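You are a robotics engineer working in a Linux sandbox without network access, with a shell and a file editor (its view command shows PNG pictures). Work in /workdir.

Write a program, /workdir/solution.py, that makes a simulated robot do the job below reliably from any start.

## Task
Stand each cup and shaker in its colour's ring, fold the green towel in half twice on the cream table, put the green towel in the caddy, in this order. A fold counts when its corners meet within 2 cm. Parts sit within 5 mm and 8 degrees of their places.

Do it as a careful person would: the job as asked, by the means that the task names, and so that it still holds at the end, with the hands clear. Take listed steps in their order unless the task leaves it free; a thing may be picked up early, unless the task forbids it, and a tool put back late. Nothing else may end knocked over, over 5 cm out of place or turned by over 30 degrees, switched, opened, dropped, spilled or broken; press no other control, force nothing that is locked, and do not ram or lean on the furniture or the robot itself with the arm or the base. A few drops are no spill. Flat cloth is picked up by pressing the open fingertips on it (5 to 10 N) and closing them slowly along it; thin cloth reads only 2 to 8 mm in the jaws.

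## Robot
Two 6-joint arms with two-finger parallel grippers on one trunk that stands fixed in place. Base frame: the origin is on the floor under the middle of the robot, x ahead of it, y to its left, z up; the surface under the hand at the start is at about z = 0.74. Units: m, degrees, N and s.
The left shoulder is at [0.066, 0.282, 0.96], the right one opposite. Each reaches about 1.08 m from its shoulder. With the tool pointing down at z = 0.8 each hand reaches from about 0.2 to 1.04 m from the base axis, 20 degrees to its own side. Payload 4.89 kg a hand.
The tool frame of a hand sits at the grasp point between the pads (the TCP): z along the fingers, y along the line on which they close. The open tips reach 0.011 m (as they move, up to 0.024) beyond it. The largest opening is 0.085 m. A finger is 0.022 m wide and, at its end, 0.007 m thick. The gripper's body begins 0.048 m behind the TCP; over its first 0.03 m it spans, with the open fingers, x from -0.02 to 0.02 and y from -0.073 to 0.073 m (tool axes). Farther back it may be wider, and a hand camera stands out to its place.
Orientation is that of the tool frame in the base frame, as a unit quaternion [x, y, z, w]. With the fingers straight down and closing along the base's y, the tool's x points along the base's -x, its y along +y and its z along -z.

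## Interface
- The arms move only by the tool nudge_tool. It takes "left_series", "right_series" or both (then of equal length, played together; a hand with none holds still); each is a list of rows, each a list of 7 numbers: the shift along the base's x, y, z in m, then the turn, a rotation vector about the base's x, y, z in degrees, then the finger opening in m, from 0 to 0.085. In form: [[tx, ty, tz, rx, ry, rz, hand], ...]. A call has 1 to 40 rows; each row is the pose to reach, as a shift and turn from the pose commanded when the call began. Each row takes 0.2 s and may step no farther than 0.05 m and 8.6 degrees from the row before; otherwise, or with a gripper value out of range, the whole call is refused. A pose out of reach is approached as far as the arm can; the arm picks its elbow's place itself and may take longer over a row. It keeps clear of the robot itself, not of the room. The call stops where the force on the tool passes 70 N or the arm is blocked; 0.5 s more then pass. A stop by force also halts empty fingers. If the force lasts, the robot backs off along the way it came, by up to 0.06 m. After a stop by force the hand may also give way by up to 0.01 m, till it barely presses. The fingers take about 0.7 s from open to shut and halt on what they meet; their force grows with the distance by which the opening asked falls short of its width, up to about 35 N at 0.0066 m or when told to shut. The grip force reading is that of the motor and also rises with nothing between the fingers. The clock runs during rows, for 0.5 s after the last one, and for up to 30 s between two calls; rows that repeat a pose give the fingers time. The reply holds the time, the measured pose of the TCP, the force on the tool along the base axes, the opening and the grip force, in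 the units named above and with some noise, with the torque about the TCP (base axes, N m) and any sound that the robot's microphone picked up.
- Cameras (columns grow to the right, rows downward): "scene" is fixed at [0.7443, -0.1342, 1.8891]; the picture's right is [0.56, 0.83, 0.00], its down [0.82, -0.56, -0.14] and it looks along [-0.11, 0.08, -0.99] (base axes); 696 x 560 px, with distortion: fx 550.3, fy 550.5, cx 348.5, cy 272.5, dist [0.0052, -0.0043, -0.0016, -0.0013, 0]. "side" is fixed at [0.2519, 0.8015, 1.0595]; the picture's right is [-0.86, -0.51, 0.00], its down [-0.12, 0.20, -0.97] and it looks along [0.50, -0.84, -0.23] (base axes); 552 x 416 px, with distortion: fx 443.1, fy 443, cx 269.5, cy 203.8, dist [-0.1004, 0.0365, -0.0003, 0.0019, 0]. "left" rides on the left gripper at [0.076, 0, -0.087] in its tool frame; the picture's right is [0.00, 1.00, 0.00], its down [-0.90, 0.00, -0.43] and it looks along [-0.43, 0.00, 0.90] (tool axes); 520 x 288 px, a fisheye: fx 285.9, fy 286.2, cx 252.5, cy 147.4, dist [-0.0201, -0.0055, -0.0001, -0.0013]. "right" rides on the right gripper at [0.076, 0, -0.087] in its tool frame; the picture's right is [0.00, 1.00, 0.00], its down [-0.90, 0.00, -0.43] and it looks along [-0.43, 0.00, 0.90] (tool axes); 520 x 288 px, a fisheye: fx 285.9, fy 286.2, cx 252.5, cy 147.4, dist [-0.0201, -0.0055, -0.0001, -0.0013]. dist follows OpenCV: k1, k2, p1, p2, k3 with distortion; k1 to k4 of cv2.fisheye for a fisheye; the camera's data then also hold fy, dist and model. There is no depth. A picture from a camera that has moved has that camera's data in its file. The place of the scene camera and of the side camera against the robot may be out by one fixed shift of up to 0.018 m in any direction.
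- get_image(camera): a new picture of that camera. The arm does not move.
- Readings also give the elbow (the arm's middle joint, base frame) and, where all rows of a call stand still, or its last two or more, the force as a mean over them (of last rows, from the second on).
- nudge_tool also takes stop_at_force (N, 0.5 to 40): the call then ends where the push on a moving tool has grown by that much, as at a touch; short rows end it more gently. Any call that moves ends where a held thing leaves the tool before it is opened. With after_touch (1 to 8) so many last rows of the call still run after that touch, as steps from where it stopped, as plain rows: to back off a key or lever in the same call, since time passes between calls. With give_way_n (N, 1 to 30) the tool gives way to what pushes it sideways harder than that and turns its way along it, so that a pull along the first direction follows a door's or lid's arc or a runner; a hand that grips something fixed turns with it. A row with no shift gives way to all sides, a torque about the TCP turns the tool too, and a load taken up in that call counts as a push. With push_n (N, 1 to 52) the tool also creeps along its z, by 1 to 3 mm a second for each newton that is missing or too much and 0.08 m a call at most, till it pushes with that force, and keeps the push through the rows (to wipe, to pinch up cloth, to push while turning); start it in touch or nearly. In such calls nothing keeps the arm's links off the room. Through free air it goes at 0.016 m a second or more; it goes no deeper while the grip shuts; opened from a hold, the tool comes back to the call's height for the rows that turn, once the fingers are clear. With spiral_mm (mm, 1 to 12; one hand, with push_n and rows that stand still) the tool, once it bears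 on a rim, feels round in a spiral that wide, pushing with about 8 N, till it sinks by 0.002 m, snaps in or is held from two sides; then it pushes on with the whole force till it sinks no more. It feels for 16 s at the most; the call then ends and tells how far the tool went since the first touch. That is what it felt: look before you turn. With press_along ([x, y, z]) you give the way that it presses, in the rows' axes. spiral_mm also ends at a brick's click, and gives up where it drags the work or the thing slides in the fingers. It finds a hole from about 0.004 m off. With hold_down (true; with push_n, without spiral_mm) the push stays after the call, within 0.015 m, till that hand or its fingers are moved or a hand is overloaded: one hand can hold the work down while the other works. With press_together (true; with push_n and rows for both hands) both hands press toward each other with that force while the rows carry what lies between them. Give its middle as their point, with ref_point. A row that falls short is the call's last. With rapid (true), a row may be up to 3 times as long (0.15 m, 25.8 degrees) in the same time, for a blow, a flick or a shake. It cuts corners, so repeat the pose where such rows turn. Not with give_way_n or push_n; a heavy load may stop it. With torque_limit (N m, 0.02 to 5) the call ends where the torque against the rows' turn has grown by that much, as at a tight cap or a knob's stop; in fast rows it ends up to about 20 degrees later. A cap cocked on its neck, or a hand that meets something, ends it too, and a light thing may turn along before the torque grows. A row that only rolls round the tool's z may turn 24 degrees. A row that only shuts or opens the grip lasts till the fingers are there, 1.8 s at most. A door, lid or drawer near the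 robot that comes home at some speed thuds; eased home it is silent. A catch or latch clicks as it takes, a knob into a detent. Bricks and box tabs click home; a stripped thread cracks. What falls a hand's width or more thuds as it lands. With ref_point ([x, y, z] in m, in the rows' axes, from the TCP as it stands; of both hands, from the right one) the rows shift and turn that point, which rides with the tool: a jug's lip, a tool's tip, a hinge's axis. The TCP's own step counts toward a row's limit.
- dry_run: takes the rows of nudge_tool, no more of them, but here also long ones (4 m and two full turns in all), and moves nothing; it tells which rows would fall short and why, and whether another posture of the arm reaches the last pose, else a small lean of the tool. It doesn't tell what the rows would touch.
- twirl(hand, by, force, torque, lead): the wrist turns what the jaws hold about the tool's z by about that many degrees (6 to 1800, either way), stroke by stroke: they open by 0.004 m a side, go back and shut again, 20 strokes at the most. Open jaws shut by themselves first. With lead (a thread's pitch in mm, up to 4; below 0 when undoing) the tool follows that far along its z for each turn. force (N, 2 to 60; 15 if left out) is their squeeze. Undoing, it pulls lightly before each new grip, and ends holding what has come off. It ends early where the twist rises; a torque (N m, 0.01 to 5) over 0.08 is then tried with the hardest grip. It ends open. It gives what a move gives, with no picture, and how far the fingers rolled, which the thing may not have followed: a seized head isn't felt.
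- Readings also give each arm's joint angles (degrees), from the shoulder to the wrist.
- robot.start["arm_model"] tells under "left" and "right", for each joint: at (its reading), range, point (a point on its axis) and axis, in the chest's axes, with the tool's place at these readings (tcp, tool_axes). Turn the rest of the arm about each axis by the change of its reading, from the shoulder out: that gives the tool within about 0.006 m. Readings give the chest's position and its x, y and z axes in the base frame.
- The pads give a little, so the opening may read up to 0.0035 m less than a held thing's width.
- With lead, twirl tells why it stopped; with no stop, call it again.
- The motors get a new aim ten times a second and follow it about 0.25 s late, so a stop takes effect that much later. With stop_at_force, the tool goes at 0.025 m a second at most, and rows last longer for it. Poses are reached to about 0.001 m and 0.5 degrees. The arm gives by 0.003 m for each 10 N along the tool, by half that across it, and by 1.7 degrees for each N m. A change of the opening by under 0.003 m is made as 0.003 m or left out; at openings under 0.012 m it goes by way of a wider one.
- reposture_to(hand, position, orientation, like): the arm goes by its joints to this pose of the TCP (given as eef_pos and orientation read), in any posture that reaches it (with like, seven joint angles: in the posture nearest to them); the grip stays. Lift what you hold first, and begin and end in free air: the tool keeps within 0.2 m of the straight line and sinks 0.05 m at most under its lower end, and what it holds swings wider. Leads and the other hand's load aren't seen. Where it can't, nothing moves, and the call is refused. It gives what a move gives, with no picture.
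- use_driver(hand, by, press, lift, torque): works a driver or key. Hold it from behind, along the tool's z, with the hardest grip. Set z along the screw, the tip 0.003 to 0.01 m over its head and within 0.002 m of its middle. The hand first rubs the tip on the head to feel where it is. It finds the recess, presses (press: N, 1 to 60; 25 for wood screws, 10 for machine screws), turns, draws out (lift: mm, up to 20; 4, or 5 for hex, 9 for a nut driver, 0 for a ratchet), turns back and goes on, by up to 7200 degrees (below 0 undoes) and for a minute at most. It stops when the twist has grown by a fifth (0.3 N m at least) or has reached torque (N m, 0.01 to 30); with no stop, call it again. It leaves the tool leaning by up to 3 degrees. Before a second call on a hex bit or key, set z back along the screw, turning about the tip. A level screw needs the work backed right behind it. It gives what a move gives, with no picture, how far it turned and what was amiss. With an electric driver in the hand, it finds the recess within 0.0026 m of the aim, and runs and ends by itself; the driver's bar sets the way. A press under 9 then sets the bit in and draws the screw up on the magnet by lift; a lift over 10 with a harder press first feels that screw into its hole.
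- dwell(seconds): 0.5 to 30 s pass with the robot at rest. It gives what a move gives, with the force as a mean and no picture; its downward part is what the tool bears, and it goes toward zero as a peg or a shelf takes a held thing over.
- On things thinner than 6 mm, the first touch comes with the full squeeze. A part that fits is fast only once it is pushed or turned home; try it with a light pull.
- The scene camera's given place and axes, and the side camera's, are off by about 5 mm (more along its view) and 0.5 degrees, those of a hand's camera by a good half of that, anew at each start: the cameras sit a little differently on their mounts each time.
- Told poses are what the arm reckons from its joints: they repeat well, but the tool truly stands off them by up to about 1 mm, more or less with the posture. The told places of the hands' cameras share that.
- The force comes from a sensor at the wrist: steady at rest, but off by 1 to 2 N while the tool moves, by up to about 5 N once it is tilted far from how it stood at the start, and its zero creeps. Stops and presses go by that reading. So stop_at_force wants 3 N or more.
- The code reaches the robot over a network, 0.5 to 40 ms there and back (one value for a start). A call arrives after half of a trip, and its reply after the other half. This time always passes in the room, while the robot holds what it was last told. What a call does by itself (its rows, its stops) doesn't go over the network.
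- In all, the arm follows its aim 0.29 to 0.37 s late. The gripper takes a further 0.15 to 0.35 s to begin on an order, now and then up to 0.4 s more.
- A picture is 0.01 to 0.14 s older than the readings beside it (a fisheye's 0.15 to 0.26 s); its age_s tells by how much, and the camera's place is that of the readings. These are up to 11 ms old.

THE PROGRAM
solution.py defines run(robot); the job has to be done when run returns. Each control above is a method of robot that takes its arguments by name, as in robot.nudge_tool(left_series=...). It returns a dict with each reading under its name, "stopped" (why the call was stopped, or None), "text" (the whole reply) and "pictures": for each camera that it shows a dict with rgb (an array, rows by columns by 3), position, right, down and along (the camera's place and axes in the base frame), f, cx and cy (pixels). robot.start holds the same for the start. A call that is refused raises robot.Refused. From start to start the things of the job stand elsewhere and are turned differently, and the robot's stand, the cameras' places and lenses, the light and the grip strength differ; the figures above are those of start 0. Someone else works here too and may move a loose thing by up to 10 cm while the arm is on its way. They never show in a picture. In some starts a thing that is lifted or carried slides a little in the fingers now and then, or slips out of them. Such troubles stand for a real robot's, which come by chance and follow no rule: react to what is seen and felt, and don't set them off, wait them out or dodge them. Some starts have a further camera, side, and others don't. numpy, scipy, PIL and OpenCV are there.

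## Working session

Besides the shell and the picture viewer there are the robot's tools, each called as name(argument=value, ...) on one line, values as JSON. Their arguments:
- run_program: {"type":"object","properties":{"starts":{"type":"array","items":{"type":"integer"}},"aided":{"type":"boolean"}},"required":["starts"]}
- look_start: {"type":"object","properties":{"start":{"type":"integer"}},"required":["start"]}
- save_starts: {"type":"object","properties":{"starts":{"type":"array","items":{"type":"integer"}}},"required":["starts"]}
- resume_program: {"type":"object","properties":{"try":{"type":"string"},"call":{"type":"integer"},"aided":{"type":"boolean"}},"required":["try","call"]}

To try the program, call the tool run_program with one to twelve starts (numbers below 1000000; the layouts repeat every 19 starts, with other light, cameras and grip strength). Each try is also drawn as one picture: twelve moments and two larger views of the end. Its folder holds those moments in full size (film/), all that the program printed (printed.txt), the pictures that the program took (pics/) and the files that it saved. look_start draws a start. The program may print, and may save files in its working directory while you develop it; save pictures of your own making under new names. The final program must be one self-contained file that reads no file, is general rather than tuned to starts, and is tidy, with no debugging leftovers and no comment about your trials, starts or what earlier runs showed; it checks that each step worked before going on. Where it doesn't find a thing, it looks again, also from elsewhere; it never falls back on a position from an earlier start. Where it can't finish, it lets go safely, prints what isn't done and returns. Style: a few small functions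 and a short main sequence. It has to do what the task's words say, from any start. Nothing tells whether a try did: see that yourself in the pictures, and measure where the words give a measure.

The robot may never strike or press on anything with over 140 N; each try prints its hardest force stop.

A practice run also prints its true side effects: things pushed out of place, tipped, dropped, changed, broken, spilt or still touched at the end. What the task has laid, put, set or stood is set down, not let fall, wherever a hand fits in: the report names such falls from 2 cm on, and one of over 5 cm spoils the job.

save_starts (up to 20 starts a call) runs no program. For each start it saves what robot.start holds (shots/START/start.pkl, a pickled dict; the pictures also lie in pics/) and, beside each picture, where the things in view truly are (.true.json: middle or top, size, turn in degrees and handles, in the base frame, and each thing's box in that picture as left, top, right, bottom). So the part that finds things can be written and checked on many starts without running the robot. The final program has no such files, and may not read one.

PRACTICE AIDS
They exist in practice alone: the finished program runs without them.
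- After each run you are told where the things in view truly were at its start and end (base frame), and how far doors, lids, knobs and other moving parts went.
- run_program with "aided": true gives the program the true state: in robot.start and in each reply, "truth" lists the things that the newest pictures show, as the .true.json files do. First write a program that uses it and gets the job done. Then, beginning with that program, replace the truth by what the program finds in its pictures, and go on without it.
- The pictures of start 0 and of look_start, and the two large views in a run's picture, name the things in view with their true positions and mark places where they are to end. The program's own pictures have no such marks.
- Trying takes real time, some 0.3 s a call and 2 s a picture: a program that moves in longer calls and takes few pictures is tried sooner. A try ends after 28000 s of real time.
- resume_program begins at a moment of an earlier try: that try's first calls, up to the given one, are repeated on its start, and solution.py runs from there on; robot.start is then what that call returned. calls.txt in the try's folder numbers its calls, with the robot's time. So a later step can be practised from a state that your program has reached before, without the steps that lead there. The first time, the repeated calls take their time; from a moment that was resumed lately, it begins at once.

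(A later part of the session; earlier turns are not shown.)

```bash
cd /workdir; cat src/vision.py src/pieces.py src/caddy.py
```

```text
# ---------------------------------------------------------------- cameras

def project(picture, points):
    """Pixels (column, row) of points in the base frame; far outside the picture if behind it."""
    d = np.asarray(points, float) - picture["position"]
    x, y, z = (d @ np.asarray(picture[axis], float) for axis in ("right", "down", "along"))
    k = [*picture.get("dist", ()), 0, 0, 0, 0, 0]
    if picture.get("model") == "fisheye":
        r = np.maximum(np.hypot(x, y), 1e-9)
        t = np.arctan2(r, z)
        s = t * (1 + t**2 * (k[0] + t**2 * (k[1] + t**2 * (k[2] + t**2 * k[3])))) / r
        u, v, seen = x * s, y * s, t < 1.3
    else:
        x, y = x / np.maximum(z, 1e-6), y / np.maximum(z, 1e-6)
        r2 = np.minimum(x * x + y * y, 2.0)
        s = 1 + r2 * (k[0] + r2 * (k[1] + r2 * k[4]))
        u = x * s + 2 * k[2] * x * y + k[3] * (r2 + 2 * x * x)
        v = y * s + k[2] * (r2 + 2 * y * y) + 2 * k[3] * x * y
        seen = r2 < 2.0
    pixels = np.stack([picture["cx"] + picture["f"] * u,
                       picture["cy"] + picture.get("fy", picture["f"]) * v], axis=-1)
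    return np.where(seen[..., None], pixels, -1e4)


def sample(image, pixels, outside=0):
    """The image's values at these pixels."""
    flat = np.asarray(pixels, np.float32).reshape(-1, 2)
    padded = np.zeros((-(-len(flat) // 1024) * 1024, 2), np.float32)
    padded[:len(flat)] = flat
    out = cv2.remap(image, padded.reshape(-1, 1024, 2), None, cv2.INTER_LINEAR,
                    borderMode=cv2.BORDER_CONSTANT, borderValue=(outside,) * 4)
    return out.reshape(len(padded), -1)[:len(flat)].reshape(np.shape(pixels)[:-1] + image.shape[2:])


class Grid:
    """A level raster over the table; its rows run along x and its columns along y."""

    def __init__(self, centre, half, cell):
        self.cell = cell
        count = np.round(2 * np.broadcast_to(half, 2) / cell).astype(int) + 1
        self.origin = np.asarray(centre, float)[:2] - (count - 1) * cell / 2
        self.xy = self.origin + np.moveaxis(np.indices(count), 0, -1) * cell

    def view(self, picture, image, z, outside=0):
        return sample(image, project(picture, at_height(self.xy, z)), outside)

    def read(self, raster, xy, outside=0):
        return sample(raster.astype(np.float32), ((np.asarray(xy) - self.origin) / self.cell)[..., ::-1], outside)


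def log_colour(rgb):
    """Red against green, blue against green and lightness, as logarithms."""
    r, g, b = np.moveaxis(np.log(np.asarray(rgb, np.float32) + 4), -1, 0)
    return np.stack([r - g, b - g, (r + g + b) / 3], axis=-1)


def ramp(x, zero, one):
    return np.clip((x - zero) / (one - zero), 0, 1)


def table_colours(pictures, table):
    """How the bare cream table looks to each camera; it serves as the white balance."""
    grid = Grid(table, TABLE_HALF - 0.03, 0.008)

    def usual(camera, where):
        rgb = grid.view(pictures[camera], pictures[camera]["rgb"], TABLE_Z)
        seen = log_colour(rgb[where & (rgb.min(axis=-1) > 45) & (rgb.max(axis=-1) < 254)])
        if len(seen) < 20:
            return np.array([0.11, -0.2, 5.4])
        few = seen[::len(seen) // 300 + 1]
        alike = norm((few[:, None] - few) * (1, 1, 0.15)) < 0.05
        return np.median(few[alike[np.argmax(alike.sum(axis=1))]], axis=0)

    above = log_colour(grid.view(pictures["scene"], pictures["scene"]["rgb"], TABLE_Z))
    bare = ndimage.binary_erosion(norm((above - usual("scene", True)) * (1, 1, 0.15)) < 0.12, iterations=2)
    return {camera: usual(camera, bare) for camera in ("scene", *HANDS)}


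CREAM = np.array([0.05, -0.12, 0.0])
WOOD = np.array([0.16, -0.27])
HUES = {"red": (-3, 12, 0.25), "orange": (-40, 19, 0.4), "yellow": (-77, 12, 0.4),
        "green": (-140, 26, 0.3), "blue": (132, 28, 0.2), "purple": (76, 30, 0.14)}


class View:
    """A picture with its colours balanced, its edges marked and the robot's fingers blanked out."""

    def __init__(self, picture, white, hands=()):
        self.picture = picture
        rgb = picture["rgb"].astype(np.float32)
        self.colour = (log_colour(cv2.GaussianBlur(rgb, (0, 0), 0.8)) - white + CREAM).astype(np.float32)
        self.clear = np.ones(rgb.shape[:2], np.float32)
        self.clear = self.without([block for q in hands for block in finger_blocks(q)]).clear
        smooth = cv2.GaussianBlur(rgb, (0, 0), 0.9)
        dx, dy = (cv2.Sobel(smooth, -1, *order) / 8 for order in ((1, 0), (0, 1)))
        power = dot(dx, dx) + dot(dy, dy)
        scale = np.sqrt(power + 1e-6) * (2 * cv2.GaussianBlur(np.sqrt(power), (0, 0), 3) + 3)
        self.edges = np.dstack([dot(dx, dx) - dot(dy, dy), 2 * dot(dx, dy)]) * (self.clear / scale)[..., None]
        self.soft_edges = 2 * cv2.GaussianBlur(self.edges, (0, 0), 2.0)
        self.likenesses = {}

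    def without(self, blocks):
        """The view with these convex blocks of points blanked out."""
        view = copy(self)
        view.clear, view.likenesses = self.clear.copy(), {}
        for block in blocks:
            pixels = project(self.picture, block)
            if (pixels[:, 0] > -1e3).sum() > 2:
                outline = cv2.convexHull(np.round(pixels[pixels[:, 0] > -1e3]).astype(np.int32))
                cv2.fillConvexPoly(view.clear, outline, 0)
                cv2.polylines(view.clear, [outline], True, 0, 4)
        return view

    def likeness(self, name):
        """From 0 to 1, how much each pixel has the named colour."""
        if name not in self.likenesses:
            strength, light = norm(self.colour[..., :2]), self.colour[..., 2]
            greener, bluer = (dot(self.colour[..., :2] - CREAM[:2], heading(a)) for a in (-158, 112))
            if name == "white":
                like = ramp(norm(self.colour[..., :2] - CREAM[:2] / 2), 0.28, 0.14) * ramp(light, -1.4, -0.9)
            elif name == "outlined":
                edges = self.edges * (ramp(norm(self.edges), 0.2, 0.35) * self.clear)[..., None]
                like = cv2.GaussianBlur(norm(edges), (0, 0), 14) - norm(cv2.GaussianBlur(edges, (0, 0), 14))
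            elif name == "paint":
                like = cv2.GaussianBlur(ramp(norm(self.colour[..., :2] - WOOD), 0.1, 0.35), (0, 0), 1.5)
            elif name == "wood":
                like = ramp(norm(self.colour[..., :2] - WOOD), 0.16, 0.08)
            elif name == "board":
                like = ramp(greener, 0.1, 0.2) * ramp(bluer, 0.09, 0.13) * ramp(bluer, 0.3, 0.24)
            elif name == "towel":
                like = ramp(greener, 0.1, 0.3) * ramp(bluer, 0.13, 0.08) * ramp(bluer, -0.3, -0.2)
            elif name == "black":
                like = ramp(strength, 0.32, 0.2) * ramp(light, -0.7, -1.1)
            else:
                hue, spread, least = HUES[name]
                like = ramp(abs(wrap(bearing(self.colour) - hue)), 1.5 * spread, 0.7 * spread)
                like *= ramp(strength, least, least + 0.16)
            self.likenesses[name] = like.astype(np.float32)
        return self.likenesses[name]


def finger_blocks(q):
    """Corner points of convex blocks that cover both fingers of a hand."""
    half, tip = q[6] / 2, tip_reach(q[6])
    sections = [(0.012, half, half + 0.009, tip + 0.001), (0.012, half, half + 0.016, tip - 0.036),
                (0.017, half - 0.002, half + 0.028, tip - 0.044), (0.021, 0.0, 0.075, -0.08)]
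    return [q[:3] + rotation(q).apply([(sx * x, side * y, z) for x, *ys, z in pair for y in ys for sx in (-1, 1)])
            for side in (-1, 1) for pair in zip(sections, sections[1:])]


def normals_of(curves):
    """Unit normals of curves of pixels that run along the second last axis."""
    return across(unit(np.gradient(curves, axis=-2)))


def edge_strength(view, pixels, normals, soft=False):
    x, y = normals[..., 0], normals[..., 1]
    return dot(sample(view.soft_edges if soft else view.edges, pixels), np.stack([x * x - y * y, 2 * x * y], axis=-1))


def align(outlines, views, spread, reaches, strength=edge_strength):
    """Fits a model to the edges in the views, from its parameters at zero, which may vary by about spread.

    outlines(parameters, view) gives curves of pixels and which of their points can be seen.
    Returns the parameters and the share of those points that lie on an edge.
    """
    x, spread = np.zeros(len(spread)), np.asarray(spread, float)
    for reach in reaches:
        found, steps = [], np.arange(-reach, reach + 0.1, 0.25)
        for view in views:
            curves, shown = outlines(x * spread, view)
            shown = shown & (sample(view.clear, curves) > 0.9)
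            points, normals = curves[shown], normals_of(curves)[shown]
            if shown.any():
                profile = strength(view, points[:, None] + steps[:, None] * normals[:, None], normals[:, None])
                peak = np.argmax(profile * (1 - 0.4 * (steps / reach) ** 2), axis=1)
                near = np.maximum(profile, 0) ** 4 * (abs(steps - steps[peak, None]) < 1.1) + 1e-12
                offset = (near @ steps) / near.sum(axis=1)
                weight = ramp(profile.max(axis=1), 0.12, 0.4)
                found.append((view, shown, points + offset[:, None] * normals, normals, weight))
        if not found:
            return x * spread, 0.0

        def misses(x):
            return np.concatenate([dot(outlines(x * spread, view)[0][shown] - points, normals)
                                   for view, shown, points, normals, _ in found])

        weights = np.concatenate([f[-1] for f in found])
        slopes = np.column_stack([misses(x + 0.01 * e) - misses(x) for e in np.eye(len(x))]) / 0.01
        miss, change = misses(x), np.zeros(len(x))
        for soft in reach * np.array([1.0, 0.6, 0.4, 0.3, 0.3]):
            w = 0.5 * weights / (1 + ((miss + slopes @ change) / soft) ** 2)
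            change = -np.linalg.solve(slopes.T @ (w[:, None] * slopes) + np.eye(len(x)), slopes.T @ (w * miss) + x)
        x = x + change
    return x * spread, float(np.mean(weights * (abs(misses(x)) < 1.3)))


AXES = ("right", "down", "along")


def mounted(picture, q, mount):
    """The picture with its camera placed by the hand's pose and the mount (place and axes in the tool frame)."""
    place, *axes = rotation(q).apply(mount)
    return dict(picture, position=q[:3] + place, **dict(zip(AXES, axes)))


def find_mount(pictures, poses):
    """How a hand's camera truly sits, from where its pictures show the open pads."""
    told = rotation(poses[0]).inv().apply([pictures[0]["position"] - poses[0][:3], *(pictures[0][a] for a in AXES)])
    half, tip = FULL_OPEN / 2, tip_reach(FULL_OPEN) - 0.0007
    corners = np.array([(-0.0102, half + 0.0003, tip - 0.03), (-0.0102, half, tip),
                        (0.0102, half, tip), (0.0102, half + 0.007, tip)])
    pad = np.linspace(corners[:-1], corners[1:], 18, axis=1)[:, 2:-2]
    pads = DOWN.apply(np.concatenate([pad, pad * (1, -1, 1)]).reshape(-1, 3)).reshape(6, -1, 3)

    def mount(x):
        return np.vstack([told[0] + x[:3], Rot.from_rotvec(x[3:]).apply(told[1:])])

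    def outlines(x, view):
        return project(mounted(view.picture, pose((0, 0), 0), mount(x)), pads), np.ones(pads.shape[:2], bool)

    views = [View(picture, np.zeros(3)) for picture in pictures]
    error, quality = max((align(outlines, views, [0.003] * 6, (reach, 0.7 * reach, 6, 4, 2, 2)) for reach in (22, 14, 8)),
                         key=lambda fit: fit[1])
    return mount(error) if quality > 0.7 else told


def find_table(picture):
    """The middle of the table, from the steps in brightness at its four edges."""
    grid = Grid((0.65, 0.0), (0.7, 1.0), 0.004)
    top = grid.view(picture, np.log(picture["rgb"].astype(np.float32).mean(axis=2) + 10), TABLE_Z, np.nan)
    centre = []
    for axis, half in enumerate(TABLE_HALF):
        lines = np.moveaxis(top, axis, 0)
        rise = np.nan_to_num(np.clip(lines[2:] - lines[:-2], -0.2, 0.2)).sum(axis=1)
        span = round(2 * half / grid.cell)
        centre.append(grid.origin[axis] + (np.argmax(rise[:-span] - rise[span:]) + 1) * grid.cell + half)
    return np.array(centre)


# ---------------------------------------------------------------- cups and shakers

PROFILES = {"cup": np.array([[-0.035, 0.0272], [0.035, 0.0283]]),
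            "shaker": np.array([[-0.036, 0.016], [0.0247, 0.0158], [0.0316, 0.0157], [0.036, 0.0128]])}


@dataclass(frozen=True, eq=False)
class Piece:
    """A cup or shaker with its axis from foot to top; centre and axis may be arrays of guesses."""
    colour: str
    kind: str
    centre: np.ndarray = None
    axis: np.ndarray = None

    @property
    def name(self):
        return f"{self.colour} {self.kind}"

    @property
    def profile(self):
        """Its circles: how far along the axis from the centre, and their radii."""
        return PROFILES[self.kind]

    @property
    def radius(self):
        return self.profile[:, 1].max()

    @property
    def tilt(self):
        return np.degrees(np.arccos(np.clip(self.axis[2], -1, 1)))

    def resting(self, xy, axis=UP, floor=TABLE_Z):
        """The piece with that axis and its lowest point on the floor."""
        along, radius = self.profile.T
        drop = (norm(axis[..., None, :2]) * radius - axis[..., 2:] * along).max(axis=-1)
        return replace(self, centre=at_height(xy, floor + drop), axis=axis)

    def settled(self):
        """The fitted pose made upright or level, and set on the table, where it nearly is."""
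        axis = {0: UP, 6: self.lying(bearing(self.axis)), 12: -UP}.get(round(self.tilt / 15), self.axis)
        floor = self.centre[2] - self.resting(self.centre, axis, 0.0).centre[2]
        return self.resting(self.centre, axis, floor if floor > TABLE_Z + 0.002 else TABLE_Z)

    def lying(self, direction):
        """Its axis when it lies on its side."""
        rise, widening = self.profile[1] - self.profile[0]
        return unit(at_height(heading(direction), widening / rise))

    def frame(self):
        side = unit(np.cross(UP, self.axis) + (0, 1e-6, 0))
        return Rot.from_matrix(np.column_stack([np.cross(side, self.axis), side, self.axis]))

    def moved(self, shift, turn=(0.0, 0.0, 0.0)):
        return replace(self, centre=self.centre + shift, axis=Rot.from_rotvec(turn).apply(self.axis))

    def cloud(self):
        along, angle = np.meshgrid(np.linspace(*self.profile[[0, -1], 0], 12), np.arange(0, 360, 15))
        rings = np.interp(along, *self.profile.T)[..., None] * heading(angle)
        return self.centre + self.frame().apply(at_height(rings, along).reshape(-1, 3))

    def seen_from(self, view):
        """The camera's height along the axis and distance from it, and the axes toward and across it."""
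        to_camera = view.picture["position"] - self.centre
        height = dot(to_camera, self.axis)[..., None]
        out = to_camera - height * self.axis
        return height, norm(out)[..., None] + 1e-6, unit(out), np.cross(self.axis, unit(out))

    def pixels(self, view, local):
        """Pixels of points given as (toward the camera, across, along the axis)."""
        axes = np.stack([*self.seen_from(view)[2:], self.axis], axis=-2)
        return project(view.picture, self.centre[..., None, None, :] + local @ axes[..., None, :, :])

    def outlines(self, view, count=28):
        """Its circles and its two sides as curves of pixels, and which of their points face the camera."""
        height, distance = self.seen_from(view)[:2]
        along, radius = self.profile.T
        around = heading((np.arange(count) + 0.5) * 360 / count)
        limit = (radius[:-1] + (height - along[:-1]) * np.diff(radius) / np.diff(along)) / distance
        limits = np.concatenate([np.where(height < along[0], -2, 2), limit, np.where(height > along[-1], -2, 2)], axis=-1)
        circles = at_height(radius[:, None, None] * around, along[:, None])
        t = np.linspace(0.05, 0.95, count)
        turn = heading(np.degrees(np.arccos(np.clip(limit[..., :1], -1, 1))) * [-1, 1])[..., None, :]
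        sides = at_height(np.interp(t, (0, 1), radius[:2])[:, None] * turn, np.interp(t, (0, 1), along[:2]))
        curves = np.concatenate([np.broadcast_to(circles, sides.shape[:-3] + circles.shape), sides], axis=-3)
        shown = around[:, 0] > np.minimum(limits[..., :-1], limits[..., 1:])[..., None]
        has_sides = np.broadcast_to(abs(limit[..., :1, None]) < 0.8, sides.shape[:-1])
        return self.pixels(view, curves), np.concatenate([shown, has_sides], axis=-2)

    def colour_match(self, views):
        """From 0 to 1, how well the colours inside its outline agree with the views."""
        along, side = np.meshgrid(np.linspace(-0.028, 0.028, 6), np.array([-0.6, 0, 0.6]) * self.profile[0, 1])
        sums = 0
        for view in views:
            height, distance = (v[..., None] for v in self.seen_from(view)[:2])
            pixels = self.pixels(view, np.stack([0 * along, side, along], axis=-1))
            surface = along + (height - along) * np.minimum(self.radius / distance, 1)
            capped = (surface > self.profile[1, 0]) & (self.kind == "shaker")
            clear, like = sample(view.clear, pixels), sample(view.likeness(self.colour), pixels)
            metal = np.maximum(sample(view.likeness("white"), pixels), 0.6 * (1 - like))
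            sums = sums + np.sum([like * clear * ~capped, clear * ~capped, metal * clear * capped, clear * capped], axis=(-1, -2))
        return sums[0] / (sums[1] + 2) * (0.5 + 0.5 * (sums[2] + 1) / (sums[3] + 1))

    def edge_match(self, views, soft=False):
        """About 0 to 1, how well its circles and both its sides follow edges in the views."""
        total = length = 0
        for view in views:
            curves, shown = self.outlines(view, 14 if soft else 28)
            steps = np.gradient(curves, axis=-2)
            weight = shown * sample(view.clear, curves) * np.minimum(norm(steps), 20)
            total = total + (edge_strength(view, curves, across(unit(steps)), soft) * weight).sum(axis=-1)
            length = length + weight.sum(axis=-1)
        parts = np.maximum(total, 0) / (length + 8)
        return (parts ** 0.5 * length).sum(axis=-1) ** 2 / (length.sum(axis=-1) + 40) ** 2

    def match(self, views, soft=False):
        return self.edge_match(views, soft) * np.sqrt(0.02 + self.colour_match(views))

    def fitted(self, views, shift, turn, reaches=(6, 4, 2, 2)):
        """The piece moved onto the edges in the views, by about these rows of shifts and turns."""
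        def place(x):
            return self.moved(x[:len(shift)] @ shift, x[len(shift):] @ turn)
        return place(align(lambda x, view: place(x).outlines(view), views, np.ones(len(shift) + len(turn)), reaches)[0])


PIECES = ([Piece(colour, "cup") for colour in ("red", "yellow", "blue", "orange")]
          + [Piece(colour, "shaker") for colour in ("purple", "green", "black", "white")])


def overhead(grid, views, image, z):
    """The mean over the views of image(view), as seen from above at height z."""
    total, clear = (sum(grid.view(view.picture, f(view), z) for view in views) for f in (image, lambda view: view.clear))
    return total / (clear + 0.1)


def disc(radius):
    return cv2.getStructuringElement(cv2.MORPH_ELLIPSE, (2 * round(radius) + 1,) * 2)


def towel_mask(grid, views, z):
    """Where the towel is: the largest green patch, with its stripes filled in."""
    green = (overhead(grid, views, lambda view: view.likeness("towel") * view.clear, z) > 0.4).astype(np.uint8)
    labels, count = ndimage.label(cv2.morphologyEx(green, cv2.MORPH_CLOSE, disc(0.012 / grid.cell)))
    areas = np.bincount(labels.ravel(), minlength=2)[1:] * grid.cell ** 2
    return ndimage.binary_fill_holes(labels == np.argmax(areas) + 1) & (areas.max() > 0.008)


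def likely_spots(cue, views, grid, area, count):
    """Places within the area where that cue stands out."""
    like = overhead(grid, views, lambda view: view.likeness(cue) * view.clear, TABLE_Z + 0.028)
    blob = (ndimage.gaussian_filter(like, 2.5) - 0.6 * ndimage.gaussian_filter(like, 7)) * area
    peaks = (blob == ndimage.maximum_filter(blob, 7)) & (blob > max(0.004, 0.15 * blob.max()))
    return list(grid.xy[peaks][np.argsort(-blob[peaks])[:count]])


def rough_poses(piece, views, spot):
    """The best few of many standing, leaning and lying poses near that spot, with their scores."""
    axes = np.vstack([UP, unit(at_height(heading(np.arange(0, 360, 45)), 3.7)), piece.lying(np.arange(0, 360, 15))])
    offsets = Grid((0, 0), 0.021, 0.006).xy.reshape(-1, 2)
    a, o, floor = (v.ravel() for v in np.meshgrid(range(len(axes)), range(len(offsets)), (0.003, 0.028)))
    guess = piece.resting(spot + offsets[o], axes[a], TABLE_Z + floor)
    likely = np.argsort(-guess.colour_match(views) - (a == 0) + 0.1 * (floor > 0.01))[:2400 if piece.colour == "white" else 900]
    guess = replace(guess, centre=guess.centre[likely], axis=guess.axis[likely])
    score = guess.match(views, soft=True)
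    for bonus in ((a[likely] == 0), 0, 0):
        i = np.argmax(score + bonus)
        yield score[i], replace(guess, centre=guess.centre[i], axis=guess.axis[i])
        score[(guess.axis @ guess.axis[i] > 0.98) & (norm(guess.centre - guess.centre[i]) < 0.012)] = -1


def refitted(piece, views):
    """The score and pose of the piece moved onto the edges in the views; a leaning one may turn out upright."""
    shifts, turns = 0.005 * np.eye(3), 0.08 * np.eye(3)
    fits = [piece.fitted(views, shifts, turns)]
    if piece.tilt < 25:
        fits.append(replace(piece, axis=UP).fitted(views, shifts, 0 * turns))
    score, best = max(((fit.match(views) * (0.92 if fit.tilt else 1), fit) for fit in fits), key=lambda found: found[0])
    return score, best.settled()


def find_piece(piece, views, grid, others):
    """The score and pose of the piece's best fit to the views on that grid."""
    views = [view.without([other.cloud() for other in others]) for view in views]
    towel = towel_mask(grid, views, TABLE_Z + 0.015)
    cue = "outlined" if piece.colour == "white" else piece.colour
    spots = likely_spots(cue, views, grid, ~towel, 4) + likely_spots(cue, views, grid, towel, 3)
    spots += likely_spots("outlined", views, grid, ~towel, 8)[4 * (cue == "outlined"):] * (piece.kind == "shaker")

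    def ranked(found):
        crowded = any(norm(found[1].centre - other.centre) < 0.028 for other in others)
        on_towel = piece.colour in ("green", "white", "black") and grid.read(towel, found[1].centre[:2]) > 0.5
        return found[0] * (0.0 if crowded else 0.65 if on_towel else 1.0)

    rough = sorted((found for spot in spots for found in rough_poses(piece, views, spot)), key=ranked, reverse=True)
    again = [found for _, guess in rough[:4] for found in rough_poses(piece, views, guess.centre[:2])]
    fits = [refitted(guess, views) for _, guess in rough[:4] + sorted(again, key=ranked, reverse=True)[:5]]
    fits += [refitted(replace(fit, axis=fit.axis * (-1, -1, 1)), views) for _, fit in fits if fit.tilt > 60]
    return max([(0.0, piece)] + [(ranked(found), found[1]) for found in fits], key=lambda found: found[0])


# ---------------------------------------------------------------- the caddy

CADDY_HALF = np.array([0.18, 0.155])
CADDY_FLOOR, PLATE_Z, CADDY_TOP = 0.746, 0.77, 0.776
COMPARTMENT = np.array([-0.062, 0.0])
RINGS = np.array([(x, y) for x in (0.1398, 0.0757) for y in (0.105, 0.035, -0.035, -0.105)])
RING_KINDS = ["cup"] * 4 + ["shaker"] * 4
RING_INNER, RING_OUTER = np.repeat([0.029, 0.0175], 4), np.repeat([0.0344, 0.0224], 4)


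@dataclass(frozen=True, eq=False)
class Caddy:
    """The caddy's place; its own x runs from the compartment to the plate with the rings."""
    centre: np.ndarray
    yaw: float

    def world(self, xy):
        return self.centre + turned(xy, self.yaw)

    def circles(self, radii):
        return at_height(self.world(RINGS[:, None] + radii[:, None, None] * heading(np.arange(0, 361, 10))), PLATE_Z)

    def cloud(self):
        xy = Grid((0, 0), CADDY_HALF, 0.005).xy.reshape(-1, 2)
        wall = (abs(xy) > CADDY_HALF - 0.007).any(axis=1)
        return at_height(self.world(xy), np.where(wall, CADDY_TOP, PLATE_Z))[wall | (xy[:, 0] > 0.048)]

    def fitted(self, views):
        """The caddy moved onto the rings in the views, and the share of their rims that agree."""
        def place(x):
            return Caddy(self.centre + x[:2], self.yaw + x[2])

        def outlines(x, view, radii):
            curves = project(view.picture, np.concatenate([place(x).circles(r) for r in radii]))
            return curves, np.ones(curves.shape[:2], bool)

        rough = align(lambda x, view: outlines(x, view, [(RING_INNER + RING_OUTER) / 2]), views, (0.004, 0.004, 1.0),
                      (9, 6, 4), lambda view, pixels, _: sample(view.likeness("paint"), pixels))[0]
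        fine, agreement = align(lambda x, view: outlines(rough + x, view, [RING_OUTER]), views, (0.002, 0.002, 0.5), (3, 2, 2))
        return place(rough + fine), agreement

    def ring_numbers(self, view):
        """Which ring has the colour of each piece."""
        colours = np.median(sample(view.colour, project(view.picture, self.circles((RING_INNER + RING_OUTER) / 2))), axis=1)
        strength, light = norm(colours[:, :2]), colours[:, 2]
        misfits = [abs(wrap(bearing(colours) - HUES[p.colour][0])) / 90 - strength if p.colour in HUES
                   else strength + (light if p.colour == "black" else -light) for p in PIECES]
        other_kind = np.array([[p.kind != kind for kind in RING_KINDS] for p in PIECES])
        return dict(zip((p.name for p in PIECES), linear_sum_assignment(np.array(misfits) + 100 * other_kind)[1]))


def find_caddy(views, grid, yaws):
    """The best place on the grid for a wooden box with painted rings."""
    wood = overhead(grid, views, lambda view: view.likeness("wood") * view.clear, PLATE_Z)
    paint = overhead(grid, views, lambda view: view.likeness("paint") * view.clear, PLATE_Z)
    paint = cv2.morphologyEx(paint, cv2.MORPH_TOPHAT, disc(0.036 / grid.cell))
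    around, found = Grid((0, 0), 0.28, grid.cell).xy, []
    for yaw in yaws:
        xy = turned(around, -yaw)
        off_ring = abs(norm(xy[:, :, None] - RINGS) - (RING_INNER + RING_OUTER) / 2).min(axis=-1)
        beyond = (abs(xy) - CADDY_HALF).max(axis=-1)
        box, rings = (beyond < 0) - 0.5 * (beyond < 0.03), 8.0 * (off_ring < 0.004)
        score = sum(cv2.filter2D(image, -1, template, borderType=cv2.BORDER_CONSTANT) for image, template in ((wood, box), (paint, rings)))
        found.append((score.max(), Caddy(grid.xy.reshape(-1, 2)[np.argmax(score)], yaw)))
    return max(found, key=lambda f: f[0])[1]
```

```bash
cd /workdir; cat src/handle.py src/dev.py src/res.py src/exp8.py src/exp9.py
```

```text
# ---------------------------------------------------------------- moving cups and shakers

ORIGIN = pose((0, 0), 0)


def riding(piece, before, after):
    """Where a held piece is after the hand has gone from one pose to another."""
    turn = rotation(after) * rotation(before).inv()
    return replace(piece, centre=after[:3] + turn.apply(piece.centre - before[:3]), axis=turn.apply(piece.axis))


def taking(q, piece, goal):
    """Where the hand at q has to go to bring a held piece to goal."""
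    turn = Rot.align_vectors([goal.axis], [piece.axis])[0]
    return pose_of(goal.centre + turn.apply(q[:3] - piece.centre), turn * rotation(q), q[6], q[5])


def holds(room, hand, piece):
    return abs(room.width(hand) - 2 * piece.radius + 0.0007) < 0.003


def spare_spot(room, piece):
    """A free place between the arms for setting the piece down and taking it anew."""
    taken = room.towel.copy()
    for other in room.others(piece):
        taken |= norm(room.grid.xy - other.centre[:2]) < 0.03
    merit = np.minimum(room.clearance(taken), 0.13) - 0.1 * norm(room.grid.xy - room.table - (-0.22, 0))
    return room.grid.xy.reshape(-1, 2)[np.argmax(merit)]


def best_move(room, piece, shunned):
    """The cheapest next move for the piece: into its ring, or first to a spare spot, stood up or laid toward the robot."""
    clouds, spot = room.clouds(piece), spare_spot(room, piece)
    goals = (room.seated(piece), piece.resting(spot), piece.resting(spot, piece.lying(180)))
    leaves = {h: [grasps(h, goal, 0.01, room.table, clouds) for goal in goals] for h in HANDS}
    at_ring = min(leaves[h][0][1].min() for h in HANDS)
    waiting = IMPOSSIBLE * (at_ring > IMPOSSIBLE and not room.in_caddy(piece.centre[:2]))
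    extras = (3.0 * (piece.tilt > 45) - min(at_ring, 5), 0.4 + waiting, 1.6 + waiting)
    moves = []
    for hand in HANDS:
        takes, take_cost = grasps(hand, piece, 0.022, room.table, clouds, shunned)
        for goal, (poses, cost), extra in zip(goals, leaves[hand], extras):
            best = np.argmin(take_cost + cost)
            moves.append((take_cost[best] + cost[best] + extra, hand, piece, goal, takes[best], poses[best]))
    return min(moves, key=lambda move: move[0])


def look_closely(room, hand, piece):
    """The piece as the hand's camera now shows it."""
    score, seen = refitted(piece, [room.look(hand)[0].without([other.cloud() for other in room.others(piece)])])
    if score < 0.17 or norm(seen.centre - piece.centre) > 0.02 or seen.axis @ piece.axis < 0.93:
        raise Mishap(f"the {piece.name} is not where it was")
    return seen


def take(room, hand, piece, q):
    """Grips the piece in that pose; returns it as it would be with the hand at ORIGIN."""
    room.travel(hand, hover(q))
    seen = look_closely(room, hand, piece)
    q = taking(q, piece, seen)
    room.go(hand, 0.6 * hover(q) + 0.4 * q)
    if not room.go(hand, q, stop_at_force=6):
        room.grip([hand], 2 * piece.radius - 0.007)
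    if room.at[hand][6] > 2 * piece.radius or not holds(room, hand, piece):
        let_go(room, hand, q[6])
        raise Mishap(f"the {piece.name} was not gripped")
    load = riding(seen, room.measured(hand), ORIGIN)
    return replace(load, centre=load.centre * (1, 0, 1), axis=unit(load.axis * (1, 0, 1)))


def let_go(room, hand, opening):
    room.grip([hand], opening)
    room.go(hand, hover(room.at[hand]))


def low_route(room, hand, load, goal):
    """A way to over the goal that keeps the hand and its load as low as the things on the table allow."""
    corners = route(room.at[hand], over(goal), room.table)[:-1] or [over(room.at[hand]), over(goal)]
    poses = np.vstack([np.linspace(a, b, int(norm(b[:2] - a[:2]) / 0.04) + 2)[:-1] for a, b in zip(corners, corners[1:])] + corners[-1:])
    spheres = np.vstack([hand_spheres(goal[6]), np.pad(DOWN.apply(load.cloud()[::5]), ((0, 0), (0, 1)))])
    centres = poses[:, None, :3] + np.einsum("nij,kj->nki", rotation(poses).as_matrix(), spheres[:, :3])
    heap = at_height(room.grid.xy[room.towel], TABLE_Z + 0.05)
    things = cKDTree(np.vstack([heap, room.caddy.cloud(), *(other.cloud() for other in room.others(load))]))
    lifts = np.arange(0.05, -0.1, -0.01)
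    moved = centres + lifts[:, None, None, None] * UP
    gaps = np.minimum(things.query(moved, distance_upper_bound=0.1)[0], moved[..., 2] - TABLE_Z) - spheres[:, 3]
    lowest = np.maximum(np.cumprod(gaps.min(axis=-1) > 0.022, axis=0).sum(axis=0) - 1, 0)
    return raised(poses, ndimage.maximum_filter1d(lifts[lowest], 5))


def bring(room, hand, load, goal):
    """Carries the load to that pose of the hand, and feels its way down at the end."""
    goal = opened(goal, room.at[hand][6])
    for _ in range(3):
        stop = room.go(hand, *low_route(room, hand, load, goal)) or room.go(hand, goal, stop_at_force=5)
        if not holds(room, hand, load):
            raise Mishap(f"the {load.name} slipped")
        if "left the tool" not in (stop or ""):
            break
    if stop:
        raise Mishap("the arm was stopped on its way")


def look_in_hand(room, hand, load):
    """Measures how the load sits in the fingers, which it may have slid in; returns it and the view."""
    view, q = room.look(hand)[0], room.measured(hand)
    piece, (x, y, z) = riding(load, ORIGIN, q), rotation(q).as_matrix().T
    guesses = [piece.moved(-slide * UP, turn * y) for slide in (0, 0.005, 0.011) for turn in (0, -0.08, 0.08, -0.2, 0.2)]
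    fits = [guess.fitted([view], np.array([0.001 * x, 0.002 * z]), np.array([(0.04 if i else 0.006) * y]))
            for i, guess in enumerate(guesses)]
    scores = [fit.match([view]) * (0.75 if i else 1.0) for i, fit in enumerate(fits)]
    return riding(fits[np.argmax(scores)], q, ORIGIN), view


def set_down(room, hand, load, goal):
    """Lowers the load onto goal till it bears; on the rim of a ring it feels round for the hole."""
    q = taking(room.at[hand], riding(load, ORIGIN, room.at[hand]), goal)
    room.go(hand, shifted(room.at[hand], q[:2] - room.at[hand][:2]), raised(q, room.at[hand][2] - q[2]), hold=1)
    stop = room.go(hand, raised(q, 0.005), step=0.003, stop_at_force=4)
    if stop and room.at[hand][2] > q[2] + 0.012 and room.in_caddy(goal.centre[:2]) and holds(room, hand, load):
        room.go(hand, room.at[hand], hold=2, push_n=8, spiral_mm=4, press_along=[0, 0, -1])
        room.at[hand] = room.measured(hand)
        stop = room.at[hand][2] > q[2] + 0.018
    if not stop:
        room.go(hand, raised(room.at[hand], q[2] - 0.008 - room.at[hand][2]), step=0.002, stop_at_force=4)
    if not holds(room, hand, load):
        raise Mishap(f"the {load.name} slipped")
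    return room.at[hand][2] < q[2] + 0.012


def insert(room, hand, load, q):
    """Brings the load over its ring, measures both, and puts it in."""
    bring(room, hand, load, raised(q, 0.044))
    for _ in range(3):
        load, view = look_in_hand(room, hand, load)
        hidden = [riding(load, ORIGIN, room.at[hand]), *room.others(load)]
        caddy, agreement = room.caddy.fitted([view.without([piece.cloud() for piece in hidden])])
        if agreement < 0.5:
            break
        room.caddy, above = caddy, room.at[hand]
        if set_down(room, hand, load, room.seated(load)):
            return
        room.go(hand, raised(room.at[hand], above[2] - room.at[hand][2]))
    raise Mishap(f"the {load.name} did not go into its ring")


def put_aside(room, hand, load):
    """Sets what the hand still holds down on a spare spot."""
    q = shifted(room.at[hand], spare_spot(room, load) - room.at[hand][:2])
    held = riding(load, ORIGIN, q)
    goal = held.resting(held.centre, held.axis)
    bring(room, hand, load, raised(taking(q, held, goal), 0.02))
    set_down(room, hand, load, goal)
    let_go(room, hand, 2 * load.radius + 0.015)


def move_piece(room, hand, piece, goal, take_at, leave_at):
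    room.park(OTHER[hand])
    load = take(room, hand, piece, take_at)
    room.forget(piece)
    try:
        if room.in_caddy(goal.centre[:2]):
            insert(room, hand, load, leave_at)
            goal = room.seated(piece)
        else:
            bring(room, hand, load, raised(leave_at, 0.02))
            set_down(room, hand, look_in_hand(room, hand, load)[0], goal)
    except Mishap:
        if holds(room, hand, load):
            put_aside(room, hand, load)
        raise
    let_go(room, hand, leave_at[6])
    room.note(look_closely(room, hand, goal))


def check_rings(room):
    """Looks at the rings again, and forgets the pieces that do not stand in them."""
    locate_caddy(room)
    views = look_around(room, room.caddy.world(RINGS.mean(axis=0)), 0.2)
    for piece in room.others():
        score, seen = refitted(piece, [view.without([other.cloud() for other in room.others(piece)]) for view in views])
        room.note(seen) if score > 0.15 else room.forget(piece)


def stand_pieces(room):
    """Moves cups and shakers, always the easiest next, until each is seen standing in its ring."""
    locate_caddy(room)
    hint, shunned, mishaps = None, [], Counter()
    for _ in range(70):
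        locate_pieces(room, hint)
        if not room.loose:
            check_rings(room)
            if len(room.placed) == len(PIECES):
                return
            hint = room.caddy.centre
            continue
        moves = [best_move(room, piece, shunned) for piece in room.loose.values()]
        cost, hand, piece, *move = min(moves, key=lambda m: m[0] + 1.0 * (m[2].kind == "shaker") + 0.3 * mishaps[m[2].name])
        if cost >= IMPOSSIBLE - 5 * room.in_caddy(move[0].centre[:2]):
            raise Failed("no hand can get at: " + ", ".join(room.loose))
        try:
            move_piece(room, hand, piece, *move)
        except Mishap as mishap:
            print("Trying again:", mishap)
            mishaps[piece.name] += 1
            shunned.append(move[1])
            hint = room.at[hand][:2]
            for other in list(room.loose.values()):
                if other.name == piece.name or norm(other.centre[:2] - hint) < 0.25:
                    room.forget(other)
            room.go(hand, over(room.at[hand]))
            if "ring" in str(mishap):
                locate_caddy(room)
    raise Failed("too many mishaps with the cups and shakers")

# ---- development only
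import time, pickle, builtins
_LOG = open('log.txt', 'a')
_T0 = time.time()
def log(*a):
    _LOG.write(' '.join(str(np.round(x, 4).tolist()) if isinstance(x, (np.ndarray, float)) else str(x) for x in a) + '\n'); _LOG.flush()
class Spy:
    def __init__(s, robot):
        s.r = robot; s.start = robot.start; s.Refused = robot.Refused; s.n = 0; s.truth = {}; s.last = robot.start
        s.note(robot.start)
    def note(s, o):
        for x in o.get('truth', []) or []:
            s.truth[x['name'] + (' top' if 'top' in x and x['name'] == 'caddy' else '')] = x
    def __getattr__(s, name):
        f = getattr(s.r, name)
        def call(**kw):
            t = time.time(); s.n += 1
            o = f(**kw); s.note(o)
            if name == 'get_image':
                p = dict(o['pictures'][kw['camera']]); p['rgb'] = cv2.imencode('.png', p['rgb'][:, :, ::-1])[1]
                with open('shots.pkl', 'ab') as fh:
                    pickle.dump(dict(n=s.n, cam=kw['camera'], pic=p, truth=o.get('truth'), read={k: v for k, v in s.last.items() if k not in ('pictures', 'text', 'truth')}, tag=TAG[0]), fh)
                tw = [x for x in o.get('truth') or [] if 'own_corners' in x]
                log('#%d' % s.n, 'pic', kw['camera'], TAG[0], *([tw[0]['own_corners'], tw[0]['lies_open']] if tw and ('towel' in TAG[0] or TAG[0].startswith('T')) else []))
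            elif 't' in o:
                s.last = o
                hs = [h for h in HANDS if h + '_series' in kw] or HANDS
                log('#%d' % s.n, name[:5], 't=%.1f real=%.0f' % (o['t'], time.time() - _T0), {k: v for k, v in kw.items() if 'series' not in k} or '', (o['stopped'] or '')[:90],
                    *['| %s %s F%s w%.4f' % (h[0], o[h + '_eef_pos'], o[h + '_force'], o[h + '_width']) for h in hs], *[l for l in o['text'].split('\n') if 'sound' in l or 'heard' in l])
            return o
        return call
TAG = ['']
def tag(t):
    TAG[0] = t; log('==', t)

import os, functools, traceback
START = int(os.getcwd().split('start')[-1].split('_')[0]) if 'start' in os.getcwd() else 0
def _short(x):
    if isinstance(x, (np.ndarray, float)): return str(np.round(x, 3).tolist())
    if isinstance(x, dict): return '{' + ', '.join(f'{k}: {_short(v)}' for k, v in x.items()) + '}'
    if isinstance(x, (list, tuple)): return '(' + ', '.join(map(_short, x)) + ')'
    if type(x).__name__ == 'Piece': return f'{x.name} {_short(x.centre)} {_short(x.axis)}'
    return str(x) if isinstance(x, (str, int, bool, type(None))) else ''
def trace(*names):
    for name in names:
        def wrap_(f, name=name):
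            def g(*a, **k):
                old = TAG[0]; TAG[0] = old + '/' + name; log('==', TAG[0], *map(_short, a), _short(k) if k else '')
                try:
                    r = f(*a, **k)
                    if r is not None and _short(r): log('=>', name, _short(r))
                    return r
                except Exception as e:
                    log('!!', name, type(e).__name__, e); raise
                finally: TAG[0] = old
            return g
        globals()[name] = wrap_(globals()[name])

# ---- resumed experiments
def tc3(room): return np.array(room.robot.truth['green towel']['own_corners'])
def tc(room): return tc3(room)[:, :2]
def errs(c): return np.round(1e3 * (norm(c - np.roll(c, -1, 0)) - (LONG, SHORT, LONG, SHORT))).tolist(), np.round(1e3 * (norm(c[:2] - c[2:]) - DIAGONAL)).tolist()
def resumed(robot, run):
    room = Room.__new__(Room); Rig.__init__(room, Spy(robot))
    room.table, room.white, room.mount = pickle.load(open(f'/workdir/runs/{run}/room.pkl', 'rb'))
    pickle.dump((room.table, room.white, room.mount), open('room.pkl', 'wb'))
    room.grid = Grid(room.table, TABLE_HALF + 0.02, 0.005); room.board = room.towel = np.zeros(room.grid.xy.shape[:2], bool)
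    room.loose, room.placed, room.caddy = {}, set(), Caddy(room.table + (0.065, -0.39), 0.0)
    return room
def peek(room, t, *cams):
    tag('T ' + t); room.pictures(*(cams or ('scene',))); c = tc3(room); log('PEEK', t, *errs(c[:, :2])); return c[:, :2]
def touch(room, spots, n=4.0, floor=0.002):
    room.move({h: [opened(over(room.at[h]), p.opening), p.pose(0.03)] for h, p in spots.items()})
    room.move({h: [p.pose(floor)] for h, p in spots.items()}, step=0.012)
    slide(room, {h: np.zeros(2) for h in spots}, n, 3)
def slide(room, by, n=4.0, hold=0):
    room.move({h: [shifted(room.at[h], d)] for h, d in by.items()}, step=0.005, push_n=n, hold=hold)
    for h in by: room.at[h] = room.measured(h)
def lift(room, hands=HANDS, by=0.08): room.move({h: [raised(room.at[h], by)] for h in hands})
def pairs(c): return np.round(1e3 * np.array([c[0] - c[1], c[3] - c[2]]).ravel())
trace('pinch', 'find_towel', 'pinch_a_tip', 'take_tail', 'stretch', 'lay_by_edge', 'lay_by_diagonal', 'fold', 'stow', 'is_shaped',
      'locate_caddy', 'locate_pieces', 'move_piece', 'take', 'look_closely', 'bring', 'insert', 'set_down', 'look_in_hand', 'put_aside', 'check_rings')
NAMES = {'red cup': 'red picnic cup', 'yellow cup': 'yellow picnic cup', 'blue cup': 'blue picnic cup', 'orange cup': 'orange picnic cup',
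         'white shaker': 'salt shaker', 'black shaker': 'pepper shaker', 'green shaker': 'herb shaker', 'purple shaker': 'spice shaker'}
def tc(room): return np.array(room.robot.truth['green towel']['own_corners'])[:, :2]
_find = find_piece
def find_piece(p, *a):
    r = _find(p, *a); log('FIND', _short(r)); return r
V = START % 12
FOLD[0].update(way=(135, 315)[V % 2], opening=(0.04, 0.06)[V // 2 % 2], stroke=(0, 0.07)[V // 4 % 2])
FOLD[1].update(way=(180, 0)[V % 2], opening=(0.05, 0.065, 0.08)[V % 3], inset=(0.02, 0.035)[V // 6], stroke=(0, 0.05)[V // 4 % 2])
STOW.update(hang=V % 6 in (4, 5), z=(0.81, 0.84)[V // 6], inset=(0.02, 0.03)[V // 2 % 2])
def towel(room):
    folds, spot, edges, k, t0 = 0, None, 0, 0, room.reply['t']
    while room.reply['t'] < t0 + 400:
        try:
            TAG[0] = 'T'
            if holding(room): spot = lay_by_diagonal(room)
            o = find_towel(room) if spot is None else look_at_towel(room, spot); c = tc(room)
            log('STATE', folds, 'area %.2f' % (o.area / np.prod(SIZES[folds])), *[np.round(x * 1e3) for x in o.flaws(*SIZES[folds])],
                'true', np.round(1e3 * (norm(c - np.roll(c, -1, 0)) - (LONG, SHORT, LONG, SHORT), np.array([c[0] - c[1], c[3] - c[2]]).ravel(), (c - c.mean(0)).ravel())[folds]))
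            if not is_shaped(o, folds, (0.013 + 0.002 * k, 0.03, 0.04)[folds]):
                k += o.area > 0.9 * LONG * SHORT; edges = (edges + 1) * (o.area > 0.45 * LONG * SHORT); folds = 0
                spot = spread(room, o, edges % 4 != 3 or o.area > 0.8 * LONG * SHORT)
            elif folds < 2: spot = fold(room, o, folds); folds += 1
            else:
                stow(room, o); tag('T end'); look_around(room, room.caddy.world(COMPARTMENT), 0.28, [0]); c = tc(room); log('STOW', np.round(1e3 * (c - c.mean(0)).ravel())); return
        except Mishap as e:
            log('MISHAP', e); spot = None; folds = 0
            if len(holding(room)) == 2: room.grip(['right'], 0.03)
            for h in HANDS:
                if h not in holding(room): room.go(h, opened(over(room.at[h]), 0.06))
def run(robot):
    room = Room(Spy(robot)); log(FOLD, STOW)
    for step in (stand_pieces, towel):
        try: TAG[0] = 'P'; step(room); log('DONE', step.__name__, room.reply['t'])
        except Exception as e:
            log('FAILED', traceback.format_exc()); print('failed', repr(e)[:80])
            room.move({h: [opened(over(room.at[h]), 0.085)] for h in HANDS})
    room.park(*HANDS)
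trace('pinch', 'find_towel', 'pinch_a_tip', 'take_tail', 'stretch', 'lay_by_diagonal', 'fold', 'stow')
def tc3(room): return np.array(room.robot.truth['green towel']['own_corners'])
def tc(room): return tc3(room)[:, :2]
RNG = np.random.default_rng(START + 100)
def pick(*a): return a[RNG.integers(len(a))]
def work_spot(room): return np.array([max(room.table[0] - 0.15, 0.55), room.caddy.centre[1] + 0.44])
def edge_lay(room, a, b):
    global PRESS
    inset, opening, press_n = style = pick((0.015, 0.05, 7), (0.011, 0.036, 7), (0.015, 0.05, 3.5), (0.007, 0.036, 7))
    span, finish, stroke = pick(0, 0.425, 0.445), pick('plain', 'dbf', 'high', 'out'), pick(0, 0.12)
    along = unit(b - a); way = 0.0 if across(along)[0] < 0 else 180.0
    lean = pick(0, 50) if way == 0 else 0
    inwards = [unit(across(along) + along), unit(across(along) - along)]
    PRESS = press_n
    try: pinch(room, share_out([Pinch(c + inset * d, bearing(d), opening) for c, d in zip((a, b), inwards)], way))
    finally: PRESS = 7.0
    widths = [room.width(h) for h in HANDS]
    carry(room, {h: raised(room.at[h], 0.2) for h in HANDS})
    if span: carry(room, pair(room, work_spot(room), 1.05, span=span))
    else: span = -stretch(room, LONG - 0.01, 1.05, 0.004)
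    centre, depth = work_spot(room), SHORT - 0.015
    def stage(back, z, lean=0.0, more=0.0): return pair(room, centre + (depth / 2 - back) * heading(way), z, way, norm(between(room)) + more, lean)
    top = TABLE_Z + depth + 0.07
    carry(room, stage(depth + 0.03, top))
    if stroke: shake(room, way, stroke)
    room.robot.dwell(seconds=1.0); tag('T hang'); room.pictures('scene'); c = tc3(room); tag('T')
    hang = np.sort(c[:, 2] - room.at['left'][2] + 0.024)[::-1]
    carry(room, stage(depth - 0.05, top - 0.08), stage(0.07, 0.83, lean), step=0.035)
    if finish == 'dbf': carry(room, stage(0, 0.81, lean), stage(0.025, 0.772, lean), stage(-0.01, 0.772, lean), step=0.02)
    else: carry(room, stage(0, 0.8 if finish == 'high' else 0.775, lean), step=0.035)
    tag('T held'); room.pictures(*HANDS); tag('T')
    if finish == 'out':
        room.grip(HANDS, 0.014); room.move({h: [eased(h, opened(q, 0.014), room.table)] for h, q in stage(-0.035, 0.772, lean, 0.04).items()}, step=0.02)
    release(room, HANDS, 0.8 if finish == 'high' else 0.775)
    return centre, dict(style=style, span=round(span, 3), finish=finish, stroke=stroke, way=way, lean=lean, widths=np.round(np.array(widths) * 1e3).tolist(), hang=np.round(hang * 1e3).tolist())
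def errs(c): return np.round(1e3 * (norm(c - np.roll(c, -1, 0)) - (LONG, SHORT, LONG, SHORT))).tolist()
FOLD[0].update(way=315, opening=(0.03, 0.04)[START % 2]); FOLD[1].update(way=0, opening=(0.035, 0.05)[START // 2 % 2], inset=0.03); STOW.update(opening=0.05)
def run(robot):
    room = Room(Spy(robot)); room.caddy = find_caddy(room.overview(), Grid(room.table, TABLE_HALF, 0.004), np.arange(-180, 180, 6))
    room.caddy = Caddy(np.array(room.robot.truth['cream table']['top'][:2]) + (0.065, -0.39), 0.0)
    spot, last, bad, stuck = None, None, 0, 0
    while room.reply['t'] < 620:
        try:
            TAG[0] = 'T'
            if holding(room): spot = lay_by_diagonal(room)
            o = find_towel(room) if spot is None else look_at_towel(room, spot); c = tc(room); area = o.area / LONG / SHORT
            if last: log('SAMPLE', dict(last, after=errs(c), area=round(area, 2), z=np.round(tc3(room)[:, 2] * 1e3 - 741).tolist(), n=room.robot.n))
            if room.reply['t'] > 430 and np.abs(errs(c)).max() < 25:
                for k in (0, 1):
                    o = look_at_towel(room, fold(room, o, k)); c = tc(room); log('FOLD', k, FOLD[k], np.round(1e3 * (np.array([c[0] - c[1], c[3] - c[2]]), c - c.mean(0))[k].ravel()))
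                stow(room, o); tag('T end'); look_around(room, room.caddy.world(COMPARTMENT), 0.28, [0]); c = tc(room); log('STOW', np.round(1e3 * (c - c.mean(0)).ravel())); return
            score, a, b = o.long_edge(); bad = (bad + 1) * (area < 0.75)
            if last and area > 0.75:
                k = o.corners(); a, b = max((k[:2], k[2:]), key=lambda e: (e[0] + e[1]) @ heading(last['way'] + 180)); score = 1
                a, b = (o.points[np.argmin(norm(o.points - p))] for p in (a, b))
            last = None
            if score > 0.6 and area > 0.45 and bad < 4 and not stuck:
                spot, last = edge_lay(room, a, b); last.update(before=round(area, 2), off=[round(norm(c - p).min() * 1e3) for p in (a, b)])
            else: bad = stuck = 0; pinch_a_tip(room, o); spot = lay_by_diagonal(room)
        except Mishap as e:
            log('MISHAP', e); spot = last = None; stuck = 'cannot' in str(e)
            if len(holding(room)) == 2: room.grip(['right'], 0.03)
            for h in HANDS:
                if h not in holding(room): room.go(h, opened(over(room.at[h]), 0.06))
```

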